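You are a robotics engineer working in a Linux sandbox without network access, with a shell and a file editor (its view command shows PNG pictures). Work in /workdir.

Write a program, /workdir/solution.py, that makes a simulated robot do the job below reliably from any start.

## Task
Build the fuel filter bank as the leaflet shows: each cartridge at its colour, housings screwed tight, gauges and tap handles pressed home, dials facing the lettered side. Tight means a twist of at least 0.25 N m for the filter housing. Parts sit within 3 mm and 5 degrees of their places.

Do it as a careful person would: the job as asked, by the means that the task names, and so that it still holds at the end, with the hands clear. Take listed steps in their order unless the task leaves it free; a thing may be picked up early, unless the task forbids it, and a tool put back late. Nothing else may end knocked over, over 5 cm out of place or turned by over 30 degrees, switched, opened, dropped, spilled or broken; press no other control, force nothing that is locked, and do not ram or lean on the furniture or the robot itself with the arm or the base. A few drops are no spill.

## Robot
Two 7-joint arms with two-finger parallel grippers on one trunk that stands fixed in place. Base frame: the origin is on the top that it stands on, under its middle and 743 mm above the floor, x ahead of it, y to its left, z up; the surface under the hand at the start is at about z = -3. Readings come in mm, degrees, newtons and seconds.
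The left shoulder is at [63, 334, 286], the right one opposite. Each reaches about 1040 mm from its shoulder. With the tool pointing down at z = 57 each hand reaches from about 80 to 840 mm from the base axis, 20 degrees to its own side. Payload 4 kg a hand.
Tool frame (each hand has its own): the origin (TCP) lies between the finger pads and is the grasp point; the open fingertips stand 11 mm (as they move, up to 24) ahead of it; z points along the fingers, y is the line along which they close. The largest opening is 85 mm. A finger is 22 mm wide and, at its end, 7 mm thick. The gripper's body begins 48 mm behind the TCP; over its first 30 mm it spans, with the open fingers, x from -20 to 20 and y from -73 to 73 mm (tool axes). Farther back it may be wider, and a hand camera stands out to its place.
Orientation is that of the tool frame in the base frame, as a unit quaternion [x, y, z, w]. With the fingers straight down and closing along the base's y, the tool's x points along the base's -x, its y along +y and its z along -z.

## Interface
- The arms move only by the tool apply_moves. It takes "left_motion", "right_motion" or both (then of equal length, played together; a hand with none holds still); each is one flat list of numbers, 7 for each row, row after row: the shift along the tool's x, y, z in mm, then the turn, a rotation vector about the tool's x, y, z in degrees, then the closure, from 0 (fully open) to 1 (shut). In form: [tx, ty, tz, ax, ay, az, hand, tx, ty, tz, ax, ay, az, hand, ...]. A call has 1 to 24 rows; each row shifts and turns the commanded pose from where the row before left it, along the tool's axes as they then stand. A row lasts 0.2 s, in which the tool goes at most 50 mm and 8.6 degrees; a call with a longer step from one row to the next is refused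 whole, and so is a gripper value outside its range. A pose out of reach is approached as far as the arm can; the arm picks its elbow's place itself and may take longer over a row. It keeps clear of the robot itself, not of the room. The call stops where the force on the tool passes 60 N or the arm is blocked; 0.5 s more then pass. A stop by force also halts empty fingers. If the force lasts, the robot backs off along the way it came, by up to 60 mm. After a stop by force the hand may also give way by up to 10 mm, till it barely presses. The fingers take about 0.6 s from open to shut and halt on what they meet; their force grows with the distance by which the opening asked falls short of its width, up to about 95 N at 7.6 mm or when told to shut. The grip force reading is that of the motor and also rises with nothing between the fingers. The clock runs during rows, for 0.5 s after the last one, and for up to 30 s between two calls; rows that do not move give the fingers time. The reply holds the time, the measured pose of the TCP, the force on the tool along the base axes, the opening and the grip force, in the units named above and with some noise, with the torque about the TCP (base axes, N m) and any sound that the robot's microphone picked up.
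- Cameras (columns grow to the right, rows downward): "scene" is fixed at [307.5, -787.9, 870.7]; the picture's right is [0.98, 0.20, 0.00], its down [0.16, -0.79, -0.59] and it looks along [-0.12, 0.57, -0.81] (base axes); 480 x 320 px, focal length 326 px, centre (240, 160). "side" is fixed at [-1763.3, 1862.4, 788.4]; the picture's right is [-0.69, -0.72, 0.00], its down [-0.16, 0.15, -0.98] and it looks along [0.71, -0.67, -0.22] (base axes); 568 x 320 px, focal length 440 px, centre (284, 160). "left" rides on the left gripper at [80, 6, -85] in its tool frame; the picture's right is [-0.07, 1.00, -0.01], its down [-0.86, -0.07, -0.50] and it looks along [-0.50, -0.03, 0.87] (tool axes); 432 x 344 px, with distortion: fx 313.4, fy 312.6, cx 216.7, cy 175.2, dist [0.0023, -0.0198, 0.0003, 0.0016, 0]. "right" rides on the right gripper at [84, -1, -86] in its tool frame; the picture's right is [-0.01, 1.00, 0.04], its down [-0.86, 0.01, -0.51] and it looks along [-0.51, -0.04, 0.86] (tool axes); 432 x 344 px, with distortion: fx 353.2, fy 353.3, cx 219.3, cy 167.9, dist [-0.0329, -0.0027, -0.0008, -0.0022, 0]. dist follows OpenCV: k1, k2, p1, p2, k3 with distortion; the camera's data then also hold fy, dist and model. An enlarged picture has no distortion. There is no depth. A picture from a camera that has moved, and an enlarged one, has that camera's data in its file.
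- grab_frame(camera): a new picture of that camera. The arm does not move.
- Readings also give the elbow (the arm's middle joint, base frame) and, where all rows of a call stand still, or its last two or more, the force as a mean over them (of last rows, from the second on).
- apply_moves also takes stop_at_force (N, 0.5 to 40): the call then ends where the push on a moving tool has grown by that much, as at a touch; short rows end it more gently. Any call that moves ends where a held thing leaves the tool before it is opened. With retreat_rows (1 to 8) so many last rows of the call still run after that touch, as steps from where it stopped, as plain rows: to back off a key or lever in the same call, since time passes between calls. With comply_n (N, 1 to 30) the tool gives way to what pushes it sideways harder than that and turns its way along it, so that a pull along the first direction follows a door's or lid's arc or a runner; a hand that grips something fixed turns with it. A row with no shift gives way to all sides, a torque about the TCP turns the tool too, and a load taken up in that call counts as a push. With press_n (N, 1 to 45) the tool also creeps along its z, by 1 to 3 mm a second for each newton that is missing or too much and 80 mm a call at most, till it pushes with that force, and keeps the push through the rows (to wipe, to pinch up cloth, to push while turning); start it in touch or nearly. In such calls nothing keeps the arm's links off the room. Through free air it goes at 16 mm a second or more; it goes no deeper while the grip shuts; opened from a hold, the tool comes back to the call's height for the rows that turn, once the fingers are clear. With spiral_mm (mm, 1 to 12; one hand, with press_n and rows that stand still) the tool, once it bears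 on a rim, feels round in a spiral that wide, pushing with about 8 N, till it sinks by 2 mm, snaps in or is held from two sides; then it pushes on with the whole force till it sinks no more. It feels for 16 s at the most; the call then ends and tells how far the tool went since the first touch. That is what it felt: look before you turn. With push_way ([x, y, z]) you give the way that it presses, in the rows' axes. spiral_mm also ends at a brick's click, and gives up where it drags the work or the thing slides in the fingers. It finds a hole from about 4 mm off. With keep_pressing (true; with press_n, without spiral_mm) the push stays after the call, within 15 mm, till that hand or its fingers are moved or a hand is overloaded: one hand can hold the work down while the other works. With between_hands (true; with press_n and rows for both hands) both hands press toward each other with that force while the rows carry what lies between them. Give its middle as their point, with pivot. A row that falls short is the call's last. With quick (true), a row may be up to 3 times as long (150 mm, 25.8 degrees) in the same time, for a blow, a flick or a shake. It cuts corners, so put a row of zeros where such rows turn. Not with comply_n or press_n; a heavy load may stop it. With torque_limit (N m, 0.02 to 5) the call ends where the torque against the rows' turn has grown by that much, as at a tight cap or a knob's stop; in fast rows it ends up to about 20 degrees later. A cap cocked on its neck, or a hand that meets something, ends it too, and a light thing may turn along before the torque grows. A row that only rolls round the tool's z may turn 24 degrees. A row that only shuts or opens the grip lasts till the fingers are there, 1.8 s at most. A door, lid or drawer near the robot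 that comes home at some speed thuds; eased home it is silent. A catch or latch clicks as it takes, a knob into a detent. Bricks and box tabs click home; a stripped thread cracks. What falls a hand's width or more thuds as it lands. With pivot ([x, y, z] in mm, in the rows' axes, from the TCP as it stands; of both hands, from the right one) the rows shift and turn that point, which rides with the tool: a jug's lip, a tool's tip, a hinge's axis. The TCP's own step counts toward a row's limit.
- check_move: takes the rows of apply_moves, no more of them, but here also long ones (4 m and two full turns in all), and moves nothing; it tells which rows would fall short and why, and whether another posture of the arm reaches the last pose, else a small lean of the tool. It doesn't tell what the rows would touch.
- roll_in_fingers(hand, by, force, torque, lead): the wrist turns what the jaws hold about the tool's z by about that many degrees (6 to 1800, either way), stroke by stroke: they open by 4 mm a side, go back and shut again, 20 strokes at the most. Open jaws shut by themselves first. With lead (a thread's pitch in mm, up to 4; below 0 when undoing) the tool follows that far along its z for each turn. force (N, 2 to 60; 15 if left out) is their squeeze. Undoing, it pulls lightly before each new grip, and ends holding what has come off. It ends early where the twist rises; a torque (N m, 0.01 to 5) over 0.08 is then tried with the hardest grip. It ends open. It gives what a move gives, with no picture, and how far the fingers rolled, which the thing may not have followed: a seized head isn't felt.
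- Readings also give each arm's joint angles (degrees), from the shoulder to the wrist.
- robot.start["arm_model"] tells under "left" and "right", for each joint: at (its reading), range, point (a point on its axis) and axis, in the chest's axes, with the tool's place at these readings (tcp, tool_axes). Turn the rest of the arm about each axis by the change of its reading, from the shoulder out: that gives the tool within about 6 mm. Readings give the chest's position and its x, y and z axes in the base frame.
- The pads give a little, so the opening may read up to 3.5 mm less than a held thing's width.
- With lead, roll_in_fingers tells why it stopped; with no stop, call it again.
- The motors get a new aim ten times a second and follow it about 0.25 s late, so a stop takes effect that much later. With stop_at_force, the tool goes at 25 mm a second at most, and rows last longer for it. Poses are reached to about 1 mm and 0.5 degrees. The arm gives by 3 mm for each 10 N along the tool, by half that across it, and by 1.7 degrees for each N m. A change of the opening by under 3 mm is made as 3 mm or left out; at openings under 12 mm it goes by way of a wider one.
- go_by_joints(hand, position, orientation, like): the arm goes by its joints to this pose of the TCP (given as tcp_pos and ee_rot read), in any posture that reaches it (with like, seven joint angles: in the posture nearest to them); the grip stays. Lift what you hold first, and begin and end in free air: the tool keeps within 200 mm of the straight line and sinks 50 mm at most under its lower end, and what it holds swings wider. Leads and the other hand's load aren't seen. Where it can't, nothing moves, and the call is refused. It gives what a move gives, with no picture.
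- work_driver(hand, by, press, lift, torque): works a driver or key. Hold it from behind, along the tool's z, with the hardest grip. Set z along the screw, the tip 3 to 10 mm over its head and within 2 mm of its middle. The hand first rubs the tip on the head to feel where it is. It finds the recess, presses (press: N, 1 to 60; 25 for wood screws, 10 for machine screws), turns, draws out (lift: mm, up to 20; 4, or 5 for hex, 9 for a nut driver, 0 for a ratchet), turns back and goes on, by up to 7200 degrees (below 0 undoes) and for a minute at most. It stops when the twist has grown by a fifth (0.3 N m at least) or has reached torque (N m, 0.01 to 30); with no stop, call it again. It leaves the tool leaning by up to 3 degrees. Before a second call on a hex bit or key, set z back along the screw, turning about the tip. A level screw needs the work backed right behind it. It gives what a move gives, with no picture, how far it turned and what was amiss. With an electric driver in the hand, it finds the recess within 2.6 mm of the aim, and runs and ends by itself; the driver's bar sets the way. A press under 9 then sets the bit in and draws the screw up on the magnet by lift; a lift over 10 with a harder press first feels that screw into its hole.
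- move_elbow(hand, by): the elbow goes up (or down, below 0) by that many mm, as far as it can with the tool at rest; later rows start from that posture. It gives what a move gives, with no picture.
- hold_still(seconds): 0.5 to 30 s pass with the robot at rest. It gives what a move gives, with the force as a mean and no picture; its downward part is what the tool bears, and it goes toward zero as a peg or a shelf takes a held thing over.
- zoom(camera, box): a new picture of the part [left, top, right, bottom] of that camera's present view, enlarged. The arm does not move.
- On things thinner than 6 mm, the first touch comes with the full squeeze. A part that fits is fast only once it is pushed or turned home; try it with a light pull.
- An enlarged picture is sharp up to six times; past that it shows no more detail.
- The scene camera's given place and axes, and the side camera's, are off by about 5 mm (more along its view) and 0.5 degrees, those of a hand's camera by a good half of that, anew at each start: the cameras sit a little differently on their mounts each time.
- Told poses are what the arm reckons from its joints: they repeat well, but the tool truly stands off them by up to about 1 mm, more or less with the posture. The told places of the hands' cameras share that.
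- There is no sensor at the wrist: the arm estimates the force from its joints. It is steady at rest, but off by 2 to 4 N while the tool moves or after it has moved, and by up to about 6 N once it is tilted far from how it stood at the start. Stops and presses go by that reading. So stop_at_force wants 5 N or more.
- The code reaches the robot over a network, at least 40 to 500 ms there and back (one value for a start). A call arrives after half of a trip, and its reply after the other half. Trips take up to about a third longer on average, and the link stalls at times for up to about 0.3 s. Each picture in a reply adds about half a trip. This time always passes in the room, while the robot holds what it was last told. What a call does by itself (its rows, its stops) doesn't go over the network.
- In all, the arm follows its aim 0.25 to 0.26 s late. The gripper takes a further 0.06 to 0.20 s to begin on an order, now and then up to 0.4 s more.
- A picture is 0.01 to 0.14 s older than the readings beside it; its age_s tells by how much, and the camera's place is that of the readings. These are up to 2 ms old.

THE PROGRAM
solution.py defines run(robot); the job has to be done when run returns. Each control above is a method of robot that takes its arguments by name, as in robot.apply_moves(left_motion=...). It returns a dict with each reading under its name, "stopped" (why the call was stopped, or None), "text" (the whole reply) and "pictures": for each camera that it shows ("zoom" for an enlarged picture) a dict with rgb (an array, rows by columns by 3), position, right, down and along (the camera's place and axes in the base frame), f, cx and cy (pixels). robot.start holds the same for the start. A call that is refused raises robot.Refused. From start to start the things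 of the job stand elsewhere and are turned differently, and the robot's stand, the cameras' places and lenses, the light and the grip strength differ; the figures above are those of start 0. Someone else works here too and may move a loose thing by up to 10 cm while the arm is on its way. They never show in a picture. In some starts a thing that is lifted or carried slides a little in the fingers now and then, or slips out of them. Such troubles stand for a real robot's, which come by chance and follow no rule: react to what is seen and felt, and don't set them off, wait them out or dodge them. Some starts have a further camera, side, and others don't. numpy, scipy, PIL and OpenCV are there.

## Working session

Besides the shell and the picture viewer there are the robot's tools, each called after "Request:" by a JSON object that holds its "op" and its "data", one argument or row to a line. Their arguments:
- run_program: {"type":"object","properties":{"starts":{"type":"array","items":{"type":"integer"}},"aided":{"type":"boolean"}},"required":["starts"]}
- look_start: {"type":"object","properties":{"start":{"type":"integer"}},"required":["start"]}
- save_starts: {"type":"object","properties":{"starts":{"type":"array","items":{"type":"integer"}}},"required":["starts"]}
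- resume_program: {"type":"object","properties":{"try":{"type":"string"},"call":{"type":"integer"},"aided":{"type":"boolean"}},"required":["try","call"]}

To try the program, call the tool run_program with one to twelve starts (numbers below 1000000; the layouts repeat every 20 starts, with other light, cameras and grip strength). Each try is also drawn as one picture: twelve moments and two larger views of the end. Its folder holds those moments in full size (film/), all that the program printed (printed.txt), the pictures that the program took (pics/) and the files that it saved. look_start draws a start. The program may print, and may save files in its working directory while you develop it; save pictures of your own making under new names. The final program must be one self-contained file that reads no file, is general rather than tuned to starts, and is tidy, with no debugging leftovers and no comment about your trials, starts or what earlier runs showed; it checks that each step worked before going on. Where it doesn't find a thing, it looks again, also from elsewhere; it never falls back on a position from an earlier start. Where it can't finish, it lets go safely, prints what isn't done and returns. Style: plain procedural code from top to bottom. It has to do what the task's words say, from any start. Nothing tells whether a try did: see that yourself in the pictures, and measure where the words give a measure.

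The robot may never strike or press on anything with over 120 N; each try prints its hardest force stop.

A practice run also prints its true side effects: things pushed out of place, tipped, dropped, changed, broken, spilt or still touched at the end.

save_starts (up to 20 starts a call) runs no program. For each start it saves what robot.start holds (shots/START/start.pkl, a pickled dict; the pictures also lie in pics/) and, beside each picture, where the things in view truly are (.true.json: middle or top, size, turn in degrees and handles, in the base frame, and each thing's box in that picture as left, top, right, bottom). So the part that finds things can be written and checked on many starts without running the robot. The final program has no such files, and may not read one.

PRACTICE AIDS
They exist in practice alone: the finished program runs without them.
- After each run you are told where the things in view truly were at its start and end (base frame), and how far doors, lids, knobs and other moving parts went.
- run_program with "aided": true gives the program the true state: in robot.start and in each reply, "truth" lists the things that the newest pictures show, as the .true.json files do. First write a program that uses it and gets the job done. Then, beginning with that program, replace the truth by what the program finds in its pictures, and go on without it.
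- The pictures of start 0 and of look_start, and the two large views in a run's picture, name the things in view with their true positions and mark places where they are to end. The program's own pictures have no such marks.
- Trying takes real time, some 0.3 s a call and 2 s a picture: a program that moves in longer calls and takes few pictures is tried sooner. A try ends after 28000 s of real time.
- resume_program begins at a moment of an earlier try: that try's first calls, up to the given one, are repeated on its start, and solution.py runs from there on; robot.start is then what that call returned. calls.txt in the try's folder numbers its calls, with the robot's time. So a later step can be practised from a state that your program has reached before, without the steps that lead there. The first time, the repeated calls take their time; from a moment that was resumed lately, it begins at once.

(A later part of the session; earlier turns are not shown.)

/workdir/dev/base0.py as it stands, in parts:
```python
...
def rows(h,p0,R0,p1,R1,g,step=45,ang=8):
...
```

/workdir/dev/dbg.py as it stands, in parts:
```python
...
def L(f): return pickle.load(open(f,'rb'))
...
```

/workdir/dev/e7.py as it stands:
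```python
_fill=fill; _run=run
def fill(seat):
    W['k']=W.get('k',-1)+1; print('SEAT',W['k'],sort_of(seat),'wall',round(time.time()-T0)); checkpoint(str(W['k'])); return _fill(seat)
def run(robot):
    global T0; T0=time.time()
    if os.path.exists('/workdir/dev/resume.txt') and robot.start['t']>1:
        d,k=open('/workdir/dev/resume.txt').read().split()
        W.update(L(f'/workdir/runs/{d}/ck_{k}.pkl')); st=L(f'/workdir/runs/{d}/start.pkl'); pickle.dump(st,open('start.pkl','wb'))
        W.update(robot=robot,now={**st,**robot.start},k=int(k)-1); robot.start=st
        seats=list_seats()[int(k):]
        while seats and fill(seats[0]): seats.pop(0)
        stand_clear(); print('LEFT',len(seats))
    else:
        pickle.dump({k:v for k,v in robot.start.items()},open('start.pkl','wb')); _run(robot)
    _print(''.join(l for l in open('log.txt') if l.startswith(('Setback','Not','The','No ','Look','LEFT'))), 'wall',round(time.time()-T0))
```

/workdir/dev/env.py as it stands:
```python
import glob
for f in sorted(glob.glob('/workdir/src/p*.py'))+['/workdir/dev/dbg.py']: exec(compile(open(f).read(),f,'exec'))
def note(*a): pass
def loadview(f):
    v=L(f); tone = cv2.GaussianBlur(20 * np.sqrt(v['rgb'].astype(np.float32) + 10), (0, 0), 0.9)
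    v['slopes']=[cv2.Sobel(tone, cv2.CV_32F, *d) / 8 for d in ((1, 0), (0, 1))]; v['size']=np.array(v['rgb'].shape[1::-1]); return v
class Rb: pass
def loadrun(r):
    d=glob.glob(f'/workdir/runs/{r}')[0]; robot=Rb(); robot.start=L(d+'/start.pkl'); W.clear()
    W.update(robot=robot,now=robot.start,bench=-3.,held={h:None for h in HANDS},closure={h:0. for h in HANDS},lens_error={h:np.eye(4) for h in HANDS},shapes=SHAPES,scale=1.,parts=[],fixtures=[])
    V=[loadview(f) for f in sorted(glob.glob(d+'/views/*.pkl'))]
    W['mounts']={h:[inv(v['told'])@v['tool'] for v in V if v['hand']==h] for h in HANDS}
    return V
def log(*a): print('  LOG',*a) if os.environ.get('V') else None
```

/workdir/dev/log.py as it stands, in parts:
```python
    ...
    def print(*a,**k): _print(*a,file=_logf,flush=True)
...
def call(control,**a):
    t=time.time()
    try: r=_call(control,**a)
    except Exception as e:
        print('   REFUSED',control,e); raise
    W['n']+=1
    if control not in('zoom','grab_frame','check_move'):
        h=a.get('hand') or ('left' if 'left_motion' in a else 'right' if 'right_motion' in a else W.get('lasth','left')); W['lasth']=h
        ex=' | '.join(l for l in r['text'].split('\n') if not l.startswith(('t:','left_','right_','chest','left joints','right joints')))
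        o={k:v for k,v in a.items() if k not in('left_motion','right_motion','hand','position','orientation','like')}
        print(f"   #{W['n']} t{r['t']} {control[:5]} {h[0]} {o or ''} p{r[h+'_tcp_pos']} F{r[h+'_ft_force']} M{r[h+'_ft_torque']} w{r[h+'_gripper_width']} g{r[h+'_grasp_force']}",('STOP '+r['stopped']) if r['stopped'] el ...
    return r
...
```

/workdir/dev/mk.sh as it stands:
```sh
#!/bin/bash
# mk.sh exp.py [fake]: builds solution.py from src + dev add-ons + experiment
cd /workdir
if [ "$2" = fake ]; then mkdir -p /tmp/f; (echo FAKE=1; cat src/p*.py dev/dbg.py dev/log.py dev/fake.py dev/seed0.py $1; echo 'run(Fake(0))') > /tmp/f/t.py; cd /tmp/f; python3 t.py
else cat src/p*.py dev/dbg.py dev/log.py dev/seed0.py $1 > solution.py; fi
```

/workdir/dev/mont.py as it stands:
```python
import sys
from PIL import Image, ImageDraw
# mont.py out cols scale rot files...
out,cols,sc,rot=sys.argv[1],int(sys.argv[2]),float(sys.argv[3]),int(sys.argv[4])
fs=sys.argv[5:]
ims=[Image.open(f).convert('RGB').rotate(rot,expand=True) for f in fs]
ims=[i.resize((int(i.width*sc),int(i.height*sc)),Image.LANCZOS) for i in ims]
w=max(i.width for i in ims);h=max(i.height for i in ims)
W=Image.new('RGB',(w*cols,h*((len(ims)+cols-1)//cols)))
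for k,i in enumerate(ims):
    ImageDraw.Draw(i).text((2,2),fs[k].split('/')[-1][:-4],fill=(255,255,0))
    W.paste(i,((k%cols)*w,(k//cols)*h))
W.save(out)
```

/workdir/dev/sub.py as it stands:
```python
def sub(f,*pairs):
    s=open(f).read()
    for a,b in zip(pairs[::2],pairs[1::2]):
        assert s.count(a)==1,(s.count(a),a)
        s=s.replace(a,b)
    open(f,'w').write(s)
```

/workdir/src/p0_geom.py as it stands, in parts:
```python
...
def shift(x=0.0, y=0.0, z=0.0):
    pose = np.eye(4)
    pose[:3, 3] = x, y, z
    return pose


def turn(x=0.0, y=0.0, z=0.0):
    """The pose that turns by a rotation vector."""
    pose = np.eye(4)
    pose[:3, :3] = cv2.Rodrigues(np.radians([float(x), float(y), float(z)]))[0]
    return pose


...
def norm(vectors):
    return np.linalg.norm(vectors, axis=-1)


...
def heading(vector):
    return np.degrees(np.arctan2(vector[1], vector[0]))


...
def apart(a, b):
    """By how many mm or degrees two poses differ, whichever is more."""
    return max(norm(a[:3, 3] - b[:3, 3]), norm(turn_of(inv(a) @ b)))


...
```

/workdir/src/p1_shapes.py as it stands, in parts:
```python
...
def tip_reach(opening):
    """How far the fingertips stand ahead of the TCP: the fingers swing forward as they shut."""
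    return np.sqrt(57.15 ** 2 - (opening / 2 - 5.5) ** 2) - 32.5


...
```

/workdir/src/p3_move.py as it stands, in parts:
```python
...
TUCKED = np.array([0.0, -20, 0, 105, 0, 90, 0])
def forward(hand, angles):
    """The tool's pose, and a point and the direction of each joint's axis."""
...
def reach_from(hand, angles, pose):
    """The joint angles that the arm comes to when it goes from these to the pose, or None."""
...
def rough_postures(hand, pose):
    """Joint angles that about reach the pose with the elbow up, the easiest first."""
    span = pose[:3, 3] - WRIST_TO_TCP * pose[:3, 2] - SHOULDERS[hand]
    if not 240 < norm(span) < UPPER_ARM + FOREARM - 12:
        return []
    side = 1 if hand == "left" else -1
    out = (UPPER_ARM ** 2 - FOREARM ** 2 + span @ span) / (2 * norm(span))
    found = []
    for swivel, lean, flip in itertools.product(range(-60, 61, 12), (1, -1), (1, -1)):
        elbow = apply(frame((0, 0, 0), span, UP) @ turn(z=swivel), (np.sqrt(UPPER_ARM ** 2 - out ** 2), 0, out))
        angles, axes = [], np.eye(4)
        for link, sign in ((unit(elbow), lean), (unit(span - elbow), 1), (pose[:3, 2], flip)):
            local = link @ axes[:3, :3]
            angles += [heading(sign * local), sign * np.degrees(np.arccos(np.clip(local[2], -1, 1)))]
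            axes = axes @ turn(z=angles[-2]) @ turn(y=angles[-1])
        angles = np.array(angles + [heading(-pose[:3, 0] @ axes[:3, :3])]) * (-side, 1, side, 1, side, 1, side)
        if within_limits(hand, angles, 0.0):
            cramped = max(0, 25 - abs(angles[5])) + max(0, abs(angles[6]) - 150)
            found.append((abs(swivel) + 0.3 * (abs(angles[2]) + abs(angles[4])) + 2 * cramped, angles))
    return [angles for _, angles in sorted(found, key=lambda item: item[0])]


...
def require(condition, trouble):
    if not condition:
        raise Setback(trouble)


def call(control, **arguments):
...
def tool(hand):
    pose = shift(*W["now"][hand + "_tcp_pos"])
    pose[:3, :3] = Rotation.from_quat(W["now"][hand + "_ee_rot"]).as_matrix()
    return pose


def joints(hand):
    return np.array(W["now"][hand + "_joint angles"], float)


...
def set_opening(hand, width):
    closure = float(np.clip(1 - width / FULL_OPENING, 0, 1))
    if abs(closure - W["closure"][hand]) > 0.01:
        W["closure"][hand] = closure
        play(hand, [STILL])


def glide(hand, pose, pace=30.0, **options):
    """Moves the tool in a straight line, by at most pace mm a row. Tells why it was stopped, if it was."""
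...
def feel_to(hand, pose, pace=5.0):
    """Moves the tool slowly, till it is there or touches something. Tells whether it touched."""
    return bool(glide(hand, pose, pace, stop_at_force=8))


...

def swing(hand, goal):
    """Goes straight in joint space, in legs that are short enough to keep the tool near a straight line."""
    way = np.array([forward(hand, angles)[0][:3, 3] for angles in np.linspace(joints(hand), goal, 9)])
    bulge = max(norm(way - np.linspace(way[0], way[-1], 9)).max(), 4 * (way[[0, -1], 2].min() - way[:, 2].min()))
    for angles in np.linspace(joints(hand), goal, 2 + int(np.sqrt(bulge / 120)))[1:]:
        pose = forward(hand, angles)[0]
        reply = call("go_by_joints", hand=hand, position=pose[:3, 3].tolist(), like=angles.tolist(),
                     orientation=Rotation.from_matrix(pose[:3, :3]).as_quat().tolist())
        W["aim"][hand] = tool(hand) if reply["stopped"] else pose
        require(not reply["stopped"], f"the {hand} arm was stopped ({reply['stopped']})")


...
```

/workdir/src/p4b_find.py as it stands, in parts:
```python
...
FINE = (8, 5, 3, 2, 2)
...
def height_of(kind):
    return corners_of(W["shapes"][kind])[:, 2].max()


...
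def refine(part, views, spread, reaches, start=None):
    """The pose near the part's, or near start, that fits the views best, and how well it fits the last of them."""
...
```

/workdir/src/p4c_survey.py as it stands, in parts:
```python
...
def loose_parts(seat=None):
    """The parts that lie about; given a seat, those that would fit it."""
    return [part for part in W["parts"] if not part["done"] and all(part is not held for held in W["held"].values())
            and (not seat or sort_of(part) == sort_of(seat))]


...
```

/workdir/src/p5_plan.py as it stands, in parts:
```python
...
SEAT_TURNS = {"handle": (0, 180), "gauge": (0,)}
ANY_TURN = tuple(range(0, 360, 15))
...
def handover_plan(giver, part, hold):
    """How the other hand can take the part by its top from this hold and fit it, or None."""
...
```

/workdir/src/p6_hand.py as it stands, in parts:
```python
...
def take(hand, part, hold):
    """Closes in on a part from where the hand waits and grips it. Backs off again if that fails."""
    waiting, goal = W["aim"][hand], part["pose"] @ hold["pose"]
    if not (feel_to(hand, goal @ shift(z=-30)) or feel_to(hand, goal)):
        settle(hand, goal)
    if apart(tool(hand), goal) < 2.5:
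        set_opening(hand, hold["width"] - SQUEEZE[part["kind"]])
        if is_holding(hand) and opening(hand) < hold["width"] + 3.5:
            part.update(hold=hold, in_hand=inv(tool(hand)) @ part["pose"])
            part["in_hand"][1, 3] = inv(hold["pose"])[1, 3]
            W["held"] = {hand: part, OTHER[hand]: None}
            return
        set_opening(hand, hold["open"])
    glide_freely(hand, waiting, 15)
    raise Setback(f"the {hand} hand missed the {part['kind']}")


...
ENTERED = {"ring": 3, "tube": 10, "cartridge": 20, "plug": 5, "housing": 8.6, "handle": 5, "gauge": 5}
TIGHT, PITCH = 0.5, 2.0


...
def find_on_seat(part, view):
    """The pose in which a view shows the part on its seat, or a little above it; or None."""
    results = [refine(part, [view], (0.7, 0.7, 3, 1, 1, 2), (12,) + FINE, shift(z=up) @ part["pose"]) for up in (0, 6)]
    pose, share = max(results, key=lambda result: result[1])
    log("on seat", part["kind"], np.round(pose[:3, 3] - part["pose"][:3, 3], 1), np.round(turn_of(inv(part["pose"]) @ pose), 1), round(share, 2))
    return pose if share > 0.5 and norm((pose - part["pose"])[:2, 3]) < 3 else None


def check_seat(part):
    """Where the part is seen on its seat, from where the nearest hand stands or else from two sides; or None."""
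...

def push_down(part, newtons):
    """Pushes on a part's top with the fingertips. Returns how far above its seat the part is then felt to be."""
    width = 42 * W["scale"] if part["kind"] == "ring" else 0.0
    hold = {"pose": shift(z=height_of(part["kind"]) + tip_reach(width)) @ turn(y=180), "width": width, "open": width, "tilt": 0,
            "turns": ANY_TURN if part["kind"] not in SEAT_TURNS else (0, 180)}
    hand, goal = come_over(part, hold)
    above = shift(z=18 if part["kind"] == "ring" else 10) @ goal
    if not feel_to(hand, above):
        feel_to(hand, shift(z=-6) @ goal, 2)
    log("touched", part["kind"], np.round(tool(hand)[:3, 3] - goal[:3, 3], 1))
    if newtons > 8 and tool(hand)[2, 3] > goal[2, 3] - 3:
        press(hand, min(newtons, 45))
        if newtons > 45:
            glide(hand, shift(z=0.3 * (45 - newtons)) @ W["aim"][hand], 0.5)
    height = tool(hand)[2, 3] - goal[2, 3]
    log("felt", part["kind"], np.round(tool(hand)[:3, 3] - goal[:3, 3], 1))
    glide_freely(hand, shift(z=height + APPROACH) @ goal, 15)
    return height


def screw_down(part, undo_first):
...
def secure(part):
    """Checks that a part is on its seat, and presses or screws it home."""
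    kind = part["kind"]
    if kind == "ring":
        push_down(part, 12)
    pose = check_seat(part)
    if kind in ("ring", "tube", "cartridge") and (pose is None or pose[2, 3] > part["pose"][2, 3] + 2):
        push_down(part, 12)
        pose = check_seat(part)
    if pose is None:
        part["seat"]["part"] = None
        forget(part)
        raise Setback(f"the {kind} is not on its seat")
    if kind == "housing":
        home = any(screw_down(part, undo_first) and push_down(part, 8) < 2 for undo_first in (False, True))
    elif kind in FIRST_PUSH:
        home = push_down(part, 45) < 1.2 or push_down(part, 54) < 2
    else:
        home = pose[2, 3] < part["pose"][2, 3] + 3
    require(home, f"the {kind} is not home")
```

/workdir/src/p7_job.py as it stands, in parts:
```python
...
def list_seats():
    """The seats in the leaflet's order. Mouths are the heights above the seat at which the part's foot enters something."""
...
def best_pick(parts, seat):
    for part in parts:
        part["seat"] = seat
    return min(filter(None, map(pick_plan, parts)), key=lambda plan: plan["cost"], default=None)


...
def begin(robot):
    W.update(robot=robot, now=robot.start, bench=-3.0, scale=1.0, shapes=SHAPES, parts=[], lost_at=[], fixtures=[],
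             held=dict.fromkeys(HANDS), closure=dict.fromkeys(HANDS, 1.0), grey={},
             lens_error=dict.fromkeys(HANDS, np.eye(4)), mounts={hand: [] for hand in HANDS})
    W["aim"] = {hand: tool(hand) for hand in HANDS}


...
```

```bash
cd /workdir && cat >> dev/env.py <<'EOF'
def loadck(r,k):
    d=f'/workdir/runs/{r}'; robot=Rb(); robot.start=L(d+'/start.pkl'); W.clear(); W.update(L(f'{d}/ck_{k}.pkl')); W.update(robot=robot,now=dict(robot.start))
EOF
cat > /tmp/t.py <<'EOF'
exec(open('/workdir/dev/env.py').read())
loadck('016_start20',14)
seat=list_seats()[14]
plan=best_pick(loose_parts(seat),seat); print(plan['angles'])
hp=handover_plan(plan['hand'],plan['part'],plan['hold'])
for h,a in hp['angles'].items(): print(h,a,forward(h,a)[0][:3],forward(h,a)[1])
print(W['robot'].start['arm_model']['left']['range'])
loadck('016_start20',13)
seat=list_seats()[13]
plan=best_pick(loose_parts(seat),seat); print(plan['angles'])
hp=handover_plan(plan['hand'],plan['part'],plan['hold'])
for h,a in hp['angles'].items(): print(h,a,forward(h,a)[0][:3])
EOF
python3 /tmp/t.py; python3 dev/mont.py /tmp/m.png 4 1 0 runs/016_start20/fits/{0305_041,0309_043,0312_045,0322_047}_refine.png
```

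```text
[ 7.32 38.82 -0.   93.89  0.06 47.34 34.47]
left [ 10.76  38.2    0.06 123.94  97.52 -44.52 -25.47] [[  0.    -1.     0.   410.  ]
 [ -0.71  -0.    -0.71  44.12]
 [  0.71  -0.    -0.71  98.25]] [[ 60.1  330.1  157.5 ]
 [ 61.12 335.38 285.8 ]
 [190.1  317.35 451.14]
 [316.7  286.75 616.47]
 [378.44 268.79 418.09]
 [410.25 262.87 317.21]
 [410.   144.52 198.67]]
right [  10.96   27.29    0.06  121.41  -70.     47.66 -133.64] [[ -1.     0.    -0.   410.  ]
 [  0.     0.71   0.71 -42.42]
 [  0.     0.71  -0.71 172.43]] [[  60.1  -329.9   157.5 ]
 [  61.1  -335.18  285.8 ]
 [ 157.06 -323.12  472.81]
 [ 250.52 -298.49  659.74]
 [ 355.67 -271.86  481.68]
 [ 409.85 -261.38  391.17]
 [ 409.97 -142.81  272.86]]
[[-175.0, 175.0], [-126.0, 126.0], [-175.0, 175.0], [2.0, 145.0], [-175.0, 175.0], [-117.0, 117.0], [-175.0, 175.0]]
[ 27.61  29.87   0.   113.01   0.47  37.42  42.03]
left [ 10.72  38.2    0.04 124.09 -82.61  44.5  -25.25] [[ -0.     1.    -0.   410.  ]
 [  0.71   0.    -0.71  44.15]
 [ -0.71  -0.    -0.71  98.28]]
right [  10.96   27.29    0.06  121.41  -70.     47.66 -133.64] [[ -1.     0.    -0.   410.  ]
 [  0.     0.71   0.71 -42.42]
 [  0.     0.71  -0.71 172.43]]
```

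View /tmp/m.png

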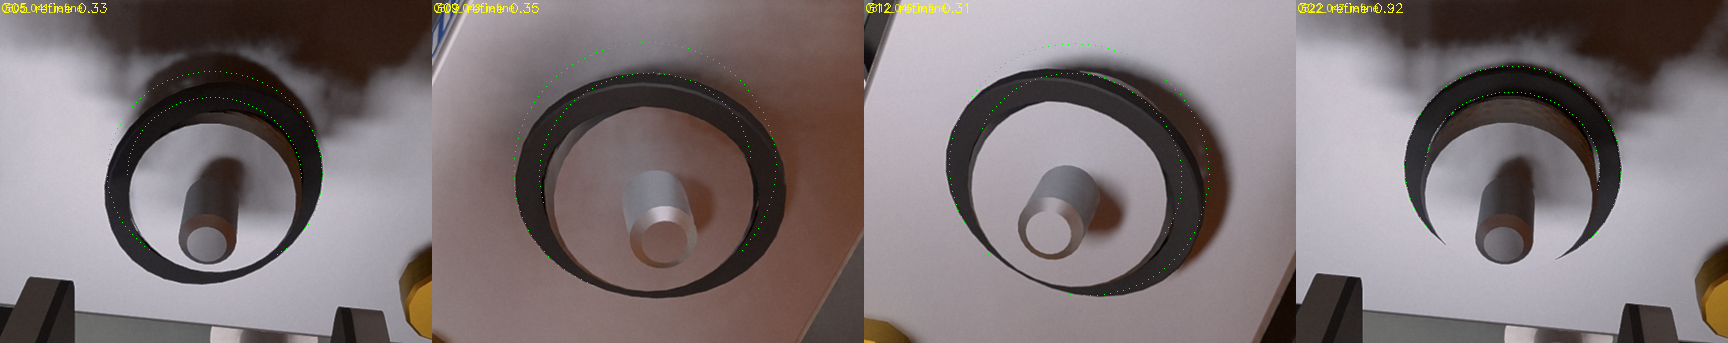

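```bash
cd /workdir && cat > dev/e8.py <<'EOF'
def run(robot):
    begin(robot)
    h='left'; goal=np.array([10.76,38.2,0.06,123.94,97.52,-44.52,-25.47]); tuck=np.r_[7.3,TUCKED[1:6],34.5]
    def go(q):
        pose=forward(h,q)[0]
        try:
            r=call("go_by_joints", hand=h, position=pose[:3, 3].tolist(), like=q.tolist(), orientation=Rotation.from_matrix(pose[:3, :3]).as_quat().tolist())
            _print('ok',q,pose[:3,3],joints(h)-q); return True
        except Refusal as e: _print('REF',q,pose[:3,3],e)
    swing(h,tuck)
    for s in (.333,.667,.6,.55,.5,.667,.7,.75): go(tuck+(goal-tuck)*s)
EOF
bash dev/mk.sh dev/e8.py; sed -n '/#29[0-9] /,/#305 /p' runs/016_start20/log.txt | sed -e 's/ M\[[^]]*\]//' | cut -c1-170 | head -24;  python3 dev/mont.py /tmp/m.png 4 1 0 runs/016_start20/fits/0173*.png
```

```text
   #290 t576.7 hold_ r {'seconds': 0.5} p[277.6, -94.8, 92.5] F[0.7, 1.9, -1.2] w6.8 g68.3  
   #291 t577.5 apply r  p[277.7, -94.7, 92.4] F[0.9, 0.9, -1.6] w6.8 g68.4  
   #292 t578.7 hold_ r {'seconds': 0.5} p[277.6, -94.8, 92.6] F[1.0, 0.9, -1.6] w6.8 g68.3  
   #293 t580.7 apply r {'stop_at_force': 8} p[277.0, -95.3, 85.6] F[1.7, 2.1, -0.4] w6.8 g68.8  
  LOG lowered ring [-0.1 -0.5 28.7]
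   #294 t581.9 hold_ r {'seconds': 0.5} p[277.1, -95.1, 85.8] F[1.7, 2.2, -0.4] w6.8 g68.6  
   #295 t582.9 apply r  p[277.1, -95.2, 85.8] F[1.7, 2.2, -0.4] w12.8 g0.0  
   #296 t584.6 apply r  p[277.5, -92.1, 146.8] F[0.5, 2.0, -1.8] w12.8 g0.1  
   #297 t585.8 go_by r  p[278.6, -117.1, 153.7] F[1.4, 2.9, -1.7] w12.8 g0.0  
   #298 t586.9 apply r  p[278.6, -117.1, 153.8] F[1.5, 3.0, -1.7] w42.0 g0.0  
   #299 t588.0 hold_ r {'seconds': 0.5} p[278.6, -117.1, 153.8] F[1.5, 3.0, -1.7] w42.0 g0.0  
   #300 t591.9 apply r {'stop_at_force': 8} p[278.2, -118.1, 75.2] F[0.8, 1.9, -1.6] w42.0 g0.1  
   #301 t594.7 apply r {'stop_at_force': 8} p[278.5, -117.2, 57.9] F[0.6, 1.3, -0.4] w42.0 g0.0 STOP stopped in row 11 (right hand): the force on the tool changed by as m
  LOG touched ring [-0.1  0.3  0. ]
   #302 t596.5 apply r {'press_n': 12, 'push_way': [0.002177932484092994, -0.0039058789177535513, 0.9999900003099907]} p[278.9, -116.9, 56.7] F[-2.0, 2.6, 12.5] w42.4 g4.
  LOG felt ring [ 0.3  0.6 -1.2]
   #303 t598.2 apply r  p[278.7, -118.5, 117.4] F[1.5, 1.3, -0.6] w42.0 g0.0  
   #304 t599.3 hold_ r {'seconds': 0.5} p[278.5, -118.6, 116.6] F[1.5, 1.5, -0.9] w42.0 g0.1  
  FIT refine [-0.33  0.43 -0.16 -0.05 -0.08  0.02] [0.33]
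  FIT refine [-0.1  -0.08  1.23  0.1  -0.06  0.04] [0.3]
  LOG on seat ring [-0.3  0.4 -0.2] [ 0.1 -0.1  0. ] 0.33
   #306 t606.2 go_by r  p[238.7, -89.8, 233.3] F[0.4, 0.9, 0.0] w42.0 g0.0  
   #307 t607.4 apply r  p[238.5, -90.0, 233.4] F[-0.2, 0.9, -1.0] w85.2 g0.1  
   #308 t608.6 hold_ r {'seconds': 0.5} p[238.5, -90.0, 233.4] F[-0.2, 0.8, -0.9] w85.2 g0.0  
```

Request:
{"op": "run_program", "data": {
  "starts": [20]
}}

```text
start 20: the program ran to its end; ended at 20 s after 9 calls; force stops 0; side effects: none; picture: runs/017_start20/film.png
truly, at the start (base frame, mm): seal ring middle [206.0, -330.0, 16.0], turned 70.0 degrees; core tube middle [360.0, -327.0, 39.0], turned -168.0 degrees; coarse cartridge middle [389.0, 304.0, 30.0], turned 51.0 degrees; end plug middle [220.0, -141.0, 10.0], turned -14.0 degrees; seal ring middle [207.0, -399.0, 16.0], turned 102.0 degrees; core tube middle [394.0, -404.0, 39.0], turned 104.0 degrees; medium cartridge middle [301.0, 187.0, 30.0], turned -146.0 degrees; end plug middle [475.0, -514.0, 10.0], turned 169.0 degrees; seal ring middle [202.0, -475.0, 16.0], turned 94.0 degrees; core tube middle [371.0, -479.0, 39.0], turned -7.0 degrees; fine cartridge middle [429.0, 238.0, 30.0], turned 20.0 degrees; end plug middle [360.0, -161.0, 10.0], turned -41.0 degrees; filter housing middle [308.0, 428.0, 47.0], turned -115.0 degrees; filter housing middle [556.0, 261.0, 21.0], turned 138.0 degrees; filter housing middle [410.0, 153.0, 21.0], turned -70.0 degrees; pressure gauge middle [305.0, -328.0, 16.0], turned 2.0 degrees
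truly, at the end (base frame, mm): seal ring middle [206.0, -330.0, 16.0], turned 70.0 degrees; core tube middle [360.0, -327.0, 39.0], turned -168.0 degrees; coarse cartridge middle [389.0, 304.0, 30.0], turned 51.0 degrees; end plug middle [220.0, -141.0, 10.0], turned -14.0 degrees; seal ring middle [207.0, -399.0, 16.0], turned 102.0 degrees; core tube middle [394.0, -404.0, 39.0], turned 104.0 degrees; medium cartridge middle [301.0, 187.0, 30.0], turned -146.0 degrees; end plug middle [475.0, -514.0, 10.0], turned 169.0 degrees; seal ring middle [202.0, -475.0, 16.0], turned 94.0 degrees; core tube middle [371.0, -479.0, 39.0], turned -7.0 degrees; fine cartridge middle [429.0, 238.0, 30.0], turned 20.0 degrees; end plug middle [360.0, -161.0, 10.0], turned -41.0 degrees; filter housing middle [308.0, 428.0, 47.0], turned -115.0 degrees; filter housing middle [556.0, 261.0, 21.0], turned 138.0 degrees; filter housing middle [410.0, 153.0, 21.0], turned -70.0 degrees; pressure gauge middle [305.0, -328.0, 16.0], turned 2.0 degrees
ok [  8.45  -0.62   0.02 111.31  32.47  45.2   14.53] [500.57 382.66 344.85] [-2.45  0.02 -2.22  0.09 -0.27 -0.3   0.47]
ok [  9.61  18.82   0.04 117.63  65.05   0.28  -5.5 ] [617.1  236.43 231.16] [ 1.99 -0.12  2.16  0.17 -7.15 -0.38  6.7 ]
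ok [  9.38  14.92   0.04 116.36  58.51   9.29  -1.48] [616.08 280.63 263.52] [ 2.92 -0.12  3.66  0.44 -1.61 -1.09  1.28]
ok [  9.2   12.01   0.03 115.42  53.64  16.01   1.52] [606.4  310.33 284.99] [ 1.7  -0.01  1.77 -0.12 -0.64 -0.11  0.38]
ok [  9.03   9.1    0.03 114.47  48.76  22.74   4.52] [590.07 335.98 303.58] [ 0.37 -0.1   0.67  0.23 -0.36 -0.44  0.48]
ok [  9.61  18.82   0.04 117.63  65.05   0.28  -5.5 ] [617.1  236.43 231.16] [ 0.29 -0.02  0.06 -0.13 -7.55  0.42  7.5 ]
ok [  9.72  20.74   0.04 118.26  68.26  -4.16  -7.48] [612.15 213.63 214.25] [ 0.38 -0.04  0.56  0.24 -1.76 -0.44  1.78]
ok [  9.89  23.65   0.04 119.2   73.14 -10.89 -10.48] [597.5  178.91 188.32] [-1.99  0.15 -2.54 -0.2  -0.34  0.99  0.68]
```

View /tmp/m.png

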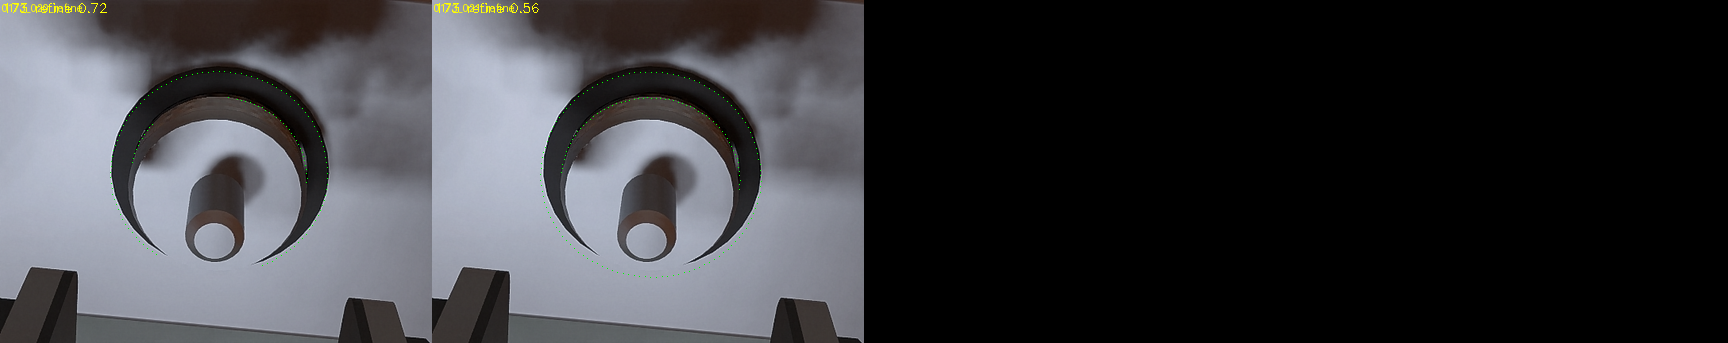

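```bash
cd /workdir && cat > dev/e8.py <<'EOF'
def run(robot):
    begin(robot)
    h='left'; goal=np.array([10.76,38.2,0.06,123.94,97.52,-44.52,-25.47]); tuck=np.r_[7.3,TUCKED[1:6],34.5]
    def go(q,like=True):
        pose=forward(h,q)[0]
        way=np.array([forward(h,a)[0][:3,3] for a in np.linspace(joints(h),q,9)]); b=norm(way-np.linspace(way[0],way[-1],9)).max()
        try:
            r=call("go_by_joints", hand=h, position=pose[:3, 3].tolist(), like=q.tolist(), orientation=Rotation.from_matrix(pose[:3, :3]).as_quat().tolist())
            _print('ok',q,pose[:3,3],joints(h)-q,b); return True
        except Refusal as e: _print('REF',q,pose[:3,3],b,e)
    swing(h,tuck)
    up=reach_from(h,goal,shift(z=130)@forward(h,goal)[0])
    for s in (.5,1,.9,.8,.7,.9,1): go(tuck+(up-tuck)*s)
EOF
bash dev/mk.sh dev/e8.py
```

```text
(no output)
```

Request:
{"op": "run_program", "data": {
  "starts": [20]
}}

```text
start 20: the program ran to its end; ended at 23 s after 8 calls; force stops 0; side effects: none; picture: runs/018_start20/film.png
truly, at the start (base frame, mm): seal ring middle [206.0, -330.0, 16.0], turned 70.0 degrees; core tube middle [360.0, -327.0, 39.0], turned -168.0 degrees; coarse cartridge middle [389.0, 304.0, 30.0], turned 51.0 degrees; end plug middle [220.0, -141.0, 10.0], turned -14.0 degrees; seal ring middle [207.0, -399.0, 16.0], turned 102.0 degrees; core tube middle [394.0, -404.0, 39.0], turned 104.0 degrees; medium cartridge middle [301.0, 187.0, 30.0], turned -146.0 degrees; end plug middle [475.0, -514.0, 10.0], turned 169.0 degrees; seal ring middle [202.0, -475.0, 16.0], turned 94.0 degrees; core tube middle [371.0, -479.0, 39.0], turned -7.0 degrees; fine cartridge middle [429.0, 238.0, 30.0], turned 20.0 degrees; end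 plug middle [360.0, -161.0, 10.0], turned -41.0 degrees; filter housing middle [308.0, 428.0, 47.0], turned -115.0 degrees; filter housing middle [556.0, 261.0, 21.0], turned 138.0 degrees; filter housing middle [410.0, 153.0, 21.0], turned -70.0 degrees; pressure gauge middle [305.0, -328.0, 16.0], turned 2.0 degrees
truly, at the end (base frame, mm): seal ring middle [206.0, -330.0, 16.0], turned 70.0 degrees; core tube middle [360.0, -327.0, 39.0], turned -168.0 degrees; coarse cartridge middle [389.0, 304.0, 30.0], turned 51.0 degrees; end plug middle [220.0, -141.0, 10.0], turned -14.0 degrees; seal ring middle [207.0, -399.0, 16.0], turned 102.0 degrees; core tube middle [394.0, -404.0, 39.0], turned 104.0 degrees; medium cartridge middle [301.0, 187.0, 30.0], turned -146.0 degrees; end plug middle [475.0, -514.0, 10.0], turned 169.0 degrees; seal ring middle [202.0, -475.0, 16.0], turned 94.0 degrees; core tube middle [371.0, -479.0, 39.0], turned -7.0 degrees; fine cartridge middle [429.0, 238.0, 30.0], turned 20.0 degrees; end plug middle [360.0, -161.0, 10.0], turned -41.0 degrees; filter housing middle [308.0, 428.0, 47.0], turned -115.0 degrees; filter housing middle [556.0, 261.0, 21.0], turned 138.0 degrees; filter housing middle [410.0, 153.0, 21.0], turned -70.0 degrees; pressure gauge middle [305.0, -328.0, 16.0], turned 2.0 degrees
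ok [ 10.37   0.09   1.72 111.36  58.81  18.35 -10.64] [614.65 328.93 436.78] [-6.07  0.31 -6.32 -0.26  0.29  0.45 -0.36] 84.44685252256669
ok [ 13.43  20.18   3.45 117.73 117.63 -53.3  -55.77] [409.97  44.16 228.21] [-0.53  0.02 -0.65  0.07 -0.03  0.2  -0.03] 113.17929224516108
ok [ 12.82  16.17   3.1  116.45 105.87 -38.97 -46.75] [510.7   61.26 271.85] [-0.52  0.13 -0.2  -0.05 -0.07 -0.33  0.25] 5.265471999265897
ok [ 12.21  12.15   2.76 115.18  94.1  -24.64 -37.72] [587.9  109.83 326.94] [ 0.39 -0.05  0.64 -0.08  0.3  -0.26 -0.48] 5.12169948907294
ok [ 11.59   8.13   2.41 113.91  82.34 -10.31 -28.69] [631.8  180.28 379.58] [ 1.51 -0.03  1.89 -0.01  0.36 -0.39 -0.51] 5.126139221951377
ok [ 12.82  16.17   3.1  116.45 105.87 -38.97 -46.75] [510.7   61.26 271.85] [-1.52  0.03 -1.8  -0.15  0.53  0.27 -0.35] 19.726545606446873
ok [ 13.43  20.18   3.45 117.73 117.63 -53.3  -55.77] [409.97  44.16 228.21] [-0.23 -0.08 -0.35  0.07  0.17  0.3  -0.13] 5.184093319313086
```

```bash
cd /workdir && cat > /tmp/ed.py <<'EOF'
exec(open('dev/sub.py').read())
sub('src/p3_move.py',
'''def swing(hand, goal):
''','''def go_leg(hand, goal, halvings=3):
    """Goes to these joint angles. A leg that the robot declines is halved, and a short one is made by rows."""
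    pose = forward(hand, goal)[0]
    try:
        stopped = call("go_by_joints", hand=hand, position=pose[:3, 3].tolist(), like=goal.tolist(),
                       orientation=Rotation.from_matrix(pose[:3, :3]).as_quat().tolist())["stopped"]
        W["aim"][hand] = tool(hand) if stopped else pose
    except Refusal:
        if halvings:
            go_leg(hand, (joints(hand) + goal) / 2, halvings - 1)
            return go_leg(hand, goal, halvings - 1)
        stopped = glide(hand, pose)
        if apart(tool(hand), pose) > 5:
            raise
    require(not stopped, f"the {hand} arm was stopped ({stopped})")


def swing(hand, goal):
''',
'''        pose = forward(hand, angles)[0]
        reply = call("go_by_joints", hand=hand, position=pose[:3, 3].tolist(), like=angles.tolist(),
                     orientation=Rotation.from_matrix(pose[:3, :3]).as_quat().tolist())
        W["aim"][hand] = tool(hand) if reply["stopped"] else pose
        require(not reply["stopped"], f"the {hand} arm was stopped ({reply['stopped']})")
''','''        go_leg(hand, angles)
''',
'''            cramped = max(0, 25 - abs(angles[5])) + max(0, abs(angles[6]) - 150)
''','''            cramped = max(0, 25 - abs(angles[5])) + 12 * (flip < 0) + max(0, abs(angles[6]) - 150)
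''')
sub('src/p6_hand.py',
'''    if apart(tool(hand), goal) < 2.5:
''','''    if apart(tool(hand), goal) < 2.5:
        if part["kind"] == "ring":
            feel_to(hand, W["aim"][hand] @ shift(z=3.5), 1)
            glide(hand, shift(z=tool(hand)[2, 3] - 0.4 - W["aim"][hand][2, 3]) @ W["aim"][hand])
            log("ring depth", np.round(tool(hand)[:3, 3] - goal[:3, 3], 1))
''',
'''    results = [refine(part, [view], (0.7, 0.7, 3, 1, 1, 2), (12,) + FINE, shift(z=up) @ part["pose"]) for up in (0, 6)]
    pose, share = max(results, key=lambda result: result[1])
''','''    starts, tilt = [shift(z=up) for up in (0, 6)], 1
    if part["kind"] == "ring":
        starts, tilt = starts + [shift(z=7) @ turn(x, y) for x in (-8, 8) for y in (-8, 8)] + [shift(z=11)], 5
    results = [refine(part, [view], (0.7, 0.7, 3, tilt, tilt, 2), (12,) + FINE, part["pose"] @ start) for start in starts]
    log("tries", np.round([r[1] for r in results], 2), np.round([(r[0] - part["pose"])[2, 3] for r in results], 1))
    pose, share = max(results, key=lambda result: result[1])
''',
'''    log("felt", part["kind"], np.round(tool(hand)[:3, 3] - goal[:3, 3], 1))
''','''    log("felt", part["kind"], np.round(tool(hand)[:3, 3] - goal[:3, 3], 1))
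    if width:
        glide(hand, tool(hand))
        set_opening(hand, width + 14)
''')
EOF
python3 /tmp/ed.py; cat > /tmp/t.py <<'EOF'
import os; os.environ['V']='1'
exec(open('/workdir/dev/env.py').read())
for r,k,n,st in (('015_start20',1,135,0),('015_start20',2,163,1),('016_start20',2,173,1),('016_start20',3,305,2),('016_start20',3,309,2),('016_start20',3,312,2),('016_start20',3,322,2)):
    loadck(r,k); seat=list_seats()[st]
    part=[p for p in W['parts'] if p['done'] and norm((p['pose']-seat['pose'])[:3,3])<2][0]
    print(r,n); find_on_seat(part,loadview(f'/workdir/runs/{r}/views/{n:04d}.pkl'))
EOF
python3 /tmp/t.py
```

```text
015_start20 135
  LOG tries [0.92 0.91 0.68 0.65 0.53 0.45 0.28] [-0.8 -0.8  3.3  2.9  4.3  4.5 10.4]
  LOG on seat ring [ 0.4  0.1 -0.8] [5.3 0.3 0. ] 0.92
015_start20 163
  LOG tries [0.69 0.71 0.81 0.88 0.56 0.52 0.45] [ 1.5  4.3  8.3  7.5  6.6  7.9 10. ]
  LOG on seat ring [-0.1  0.1  7.5] [-10.8   9.2  -0. ] 0.88
016_start20 173
  LOG tries [0.82 0.82 0.77 0.47 0.45 0.45 0.28] [-0.9 -0.7  2.5  5.   4.7  5.8 10.2]
  LOG on seat ring [-0.3 -0.3 -0.9] [ 3.6 -1.1  0. ] 0.82
016_start20 305
  LOG tries [0.39 0.97 0.83 0.98 0.25 0.97 0.48] [-0.5  6.6  4.6  6.3  4.9  7.1 10.2]
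  LOG on seat ring [-0.2  0.3  6.3] [ 1.3 17.9  0.6] 0.98
016_start20 309
  LOG tries [0.36 0.33 0.32 0.96 0.33 0.96 0.37] [0.7 5.9 7.6 6.8 6.7 5.9 9.9]
  LOG on seat ring [0.5 0.4 5.9] [ 1.1 17.9 -0.6] 0.96
016_start20 312
  LOG tries [0.28 0.35 0.34 0.97 0.33 0.98 0.71] [-0.2  4.4  6.6  5.1  6.8  5.6  2.8]
  LOG on seat ring [ 0.6 -0.   5.6] [ 1.3 18.  -0.7] 0.98
016_start20 322
  LOG tries [0.75 0.89 0.66 0.53 0.37 0.43 0.29] [-0.4 -0.7  4.2  4.2  5.1  5.7 10. ]
  LOG on seat ring [ 0.2 -0.1 -0.7] [ 4.3 -0.6  0.2] 0.89
```

```bash
cd /workdir && cat > /tmp/ed.py <<'EOF'
exec(open('dev/sub.py').read())
sub('src/p6_hand.py',
'''def push_down(part, newtons):
''','''def push_down(part, newtons, turns=None):
''',
'''    width = 42 * W["scale"] if part["kind"] == "ring" else 0.0
    hold = {"pose": shift(z=height_of(part["kind"]) + tip_reach(width)) @ turn(y=180), "width": width, "open": width, "tilt": 0,
            "turns": ANY_TURN if part["kind"] not in SEAT_TURNS else (0, 180)}
''','''    width = PUSH_OPENING.get(part["kind"], 0) * W["scale"]
    hold = {"pose": shift(z=height_of(part["kind"]) + tip_reach(width)) @ turn(y=180), "width": width, "open": width,
            "tilt": 0, "turns": (0, 180) if part["kind"] in SEAT_TURNS else turns}
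''',
'''    above = shift(z=18 if part["kind"] == "ring" else 10) @ goal
    if not feel_to(hand, above):
''','''    if not feel_to(hand, shift(z=18 if width else 10) @ goal):
''',
'''TIGHT, PITCH = 0.5, 2.0
''','''PUSH_OPENING = {"ring": 42, "cartridge": 19}
TIGHT, PITCH = 0.5, 2.0
''',
'''    if kind == "ring":
        push_down(part, 12)
    pose = check_seat(part)
    if kind in ("ring", "tube", "cartridge") and (pose is None or pose[2, 3] > part["pose"][2, 3] + 2):
        push_down(part, 12)
        pose = check_seat(part)
''','''    pose = check_seat(part)
    for spin in (0, 90, 45) if kind in ("ring", "tube", "cartridge") else ():
        if pose is None or pose[2, 3] > part["pose"][2, 3] + 2:
            if pose is not None:
                spin = heading(pose[:3, 2] @ part["pose"][:3, :3]) + 90
            push_down(part, 10, [spin + more for more in (0, 20, -20, 180, 160, 200)] if kind == "ring" else None)
            pose = check_seat(part)
''')
sub('dev/log.py',"print('   REFUSED',control,e)","print('   REFUSED',control,e,np.round(a.get('like',0)),np.round(a.get('position',0)))")
EOF
python3 /tmp/ed.py; bash dev/mk.sh dev/e7.py; echo "016_start20 14" > dev/resume.txt
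```

```text
(no output)
```

Request:
{"op": "resume_program", "data": {
  "try": "016_start20",
  "call": 753
}}

```text
start 20: the program ran to its end; ended at 2219 s after 339 calls; force stops 0; side effects: none; picture: runs/019_start20/film.png
truly, at the start (base frame, mm): seal ring middle [206.0, -330.0, 16.0], turned 70.0 degrees; core tube middle [360.0, -327.0, 39.0], turned -168.0 degrees; coarse cartridge middle [389.0, 304.0, 30.0], turned 51.0 degrees; end plug middle [220.0, -141.0, 10.0], turned -14.0 degrees; seal ring middle [207.0, -399.0, 16.0], turned 102.0 degrees; core tube middle [394.0, -404.0, 39.0], turned 104.0 degrees; medium cartridge middle [301.0, 187.0, 30.0], turned -146.0 degrees; end plug middle [475.0, -514.0, 10.0], turned 169.0 degrees; seal ring middle [202.0, -475.0, 16.0], turned 94.0 degrees; core tube middle [371.0, -479.0, 39.0], turned -7.0 degrees; fine cartridge middle [429.0, 238.0, 30.0], turned 20.0 degrees; end plug middle [360.0, -161.0, 10.0], turned -41.0 degrees; filter housing middle [308.0, 428.0, 47.0], turned -115.0 degrees; filter housing middle [556.0, 261.0, 21.0], turned 138.0 degrees; filter housing middle [410.0, 153.0, 21.0], turned -70.0 degrees; pressure gauge middle [305.0, -328.0, 16.0], turned 2.0 degrees
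truly, at the end (base frame, mm): coarse cartridge middle [265.0, 34.0, 78.0], turned 49.0 degrees; end plug middle [279.0, -117.0, 113.0], turned -12.0 degrees; seal ring middle [272.0, -42.0, 33.0], turned 102.0 degrees; core tube middle [272.0, -42.0, 78.0], turned -126.0 degrees; medium cartridge middle [272.0, -41.0, 78.0], turned -107.0 degrees; end plug middle [272.0, -41.0, 112.0], turned -40.0 degrees; seal ring middle [279.0, -118.0, 33.0], turned -131.0 degrees; core tube middle [279.0, -118.0, 78.0], turned 125.0 degrees; fine cartridge middle [279.0, -117.0, 78.0], turned 76.0 degrees; end plug middle [265.0, 35.0, 112.0], turned -29.0 degrees; filter housing middle [265.0, 34.0, 84.0], turned 94.0 degrees; filter housing middle [279.0, -118.0, 84.0], turned 147.0 degrees; filter housing middle [272.0, -42.0, 84.0], turned 145.0 degrees; pressure gauge middle [308.0, -172.0, 65.0], turned -84.0 degrees; red tap handle middle [236.0, 89.0, 55.0], turned -85.0 degrees; pressure gauge middle [284.0, 93.0, 65.0], turned -86.0 degrees
LEFT 0
 wall 638
```

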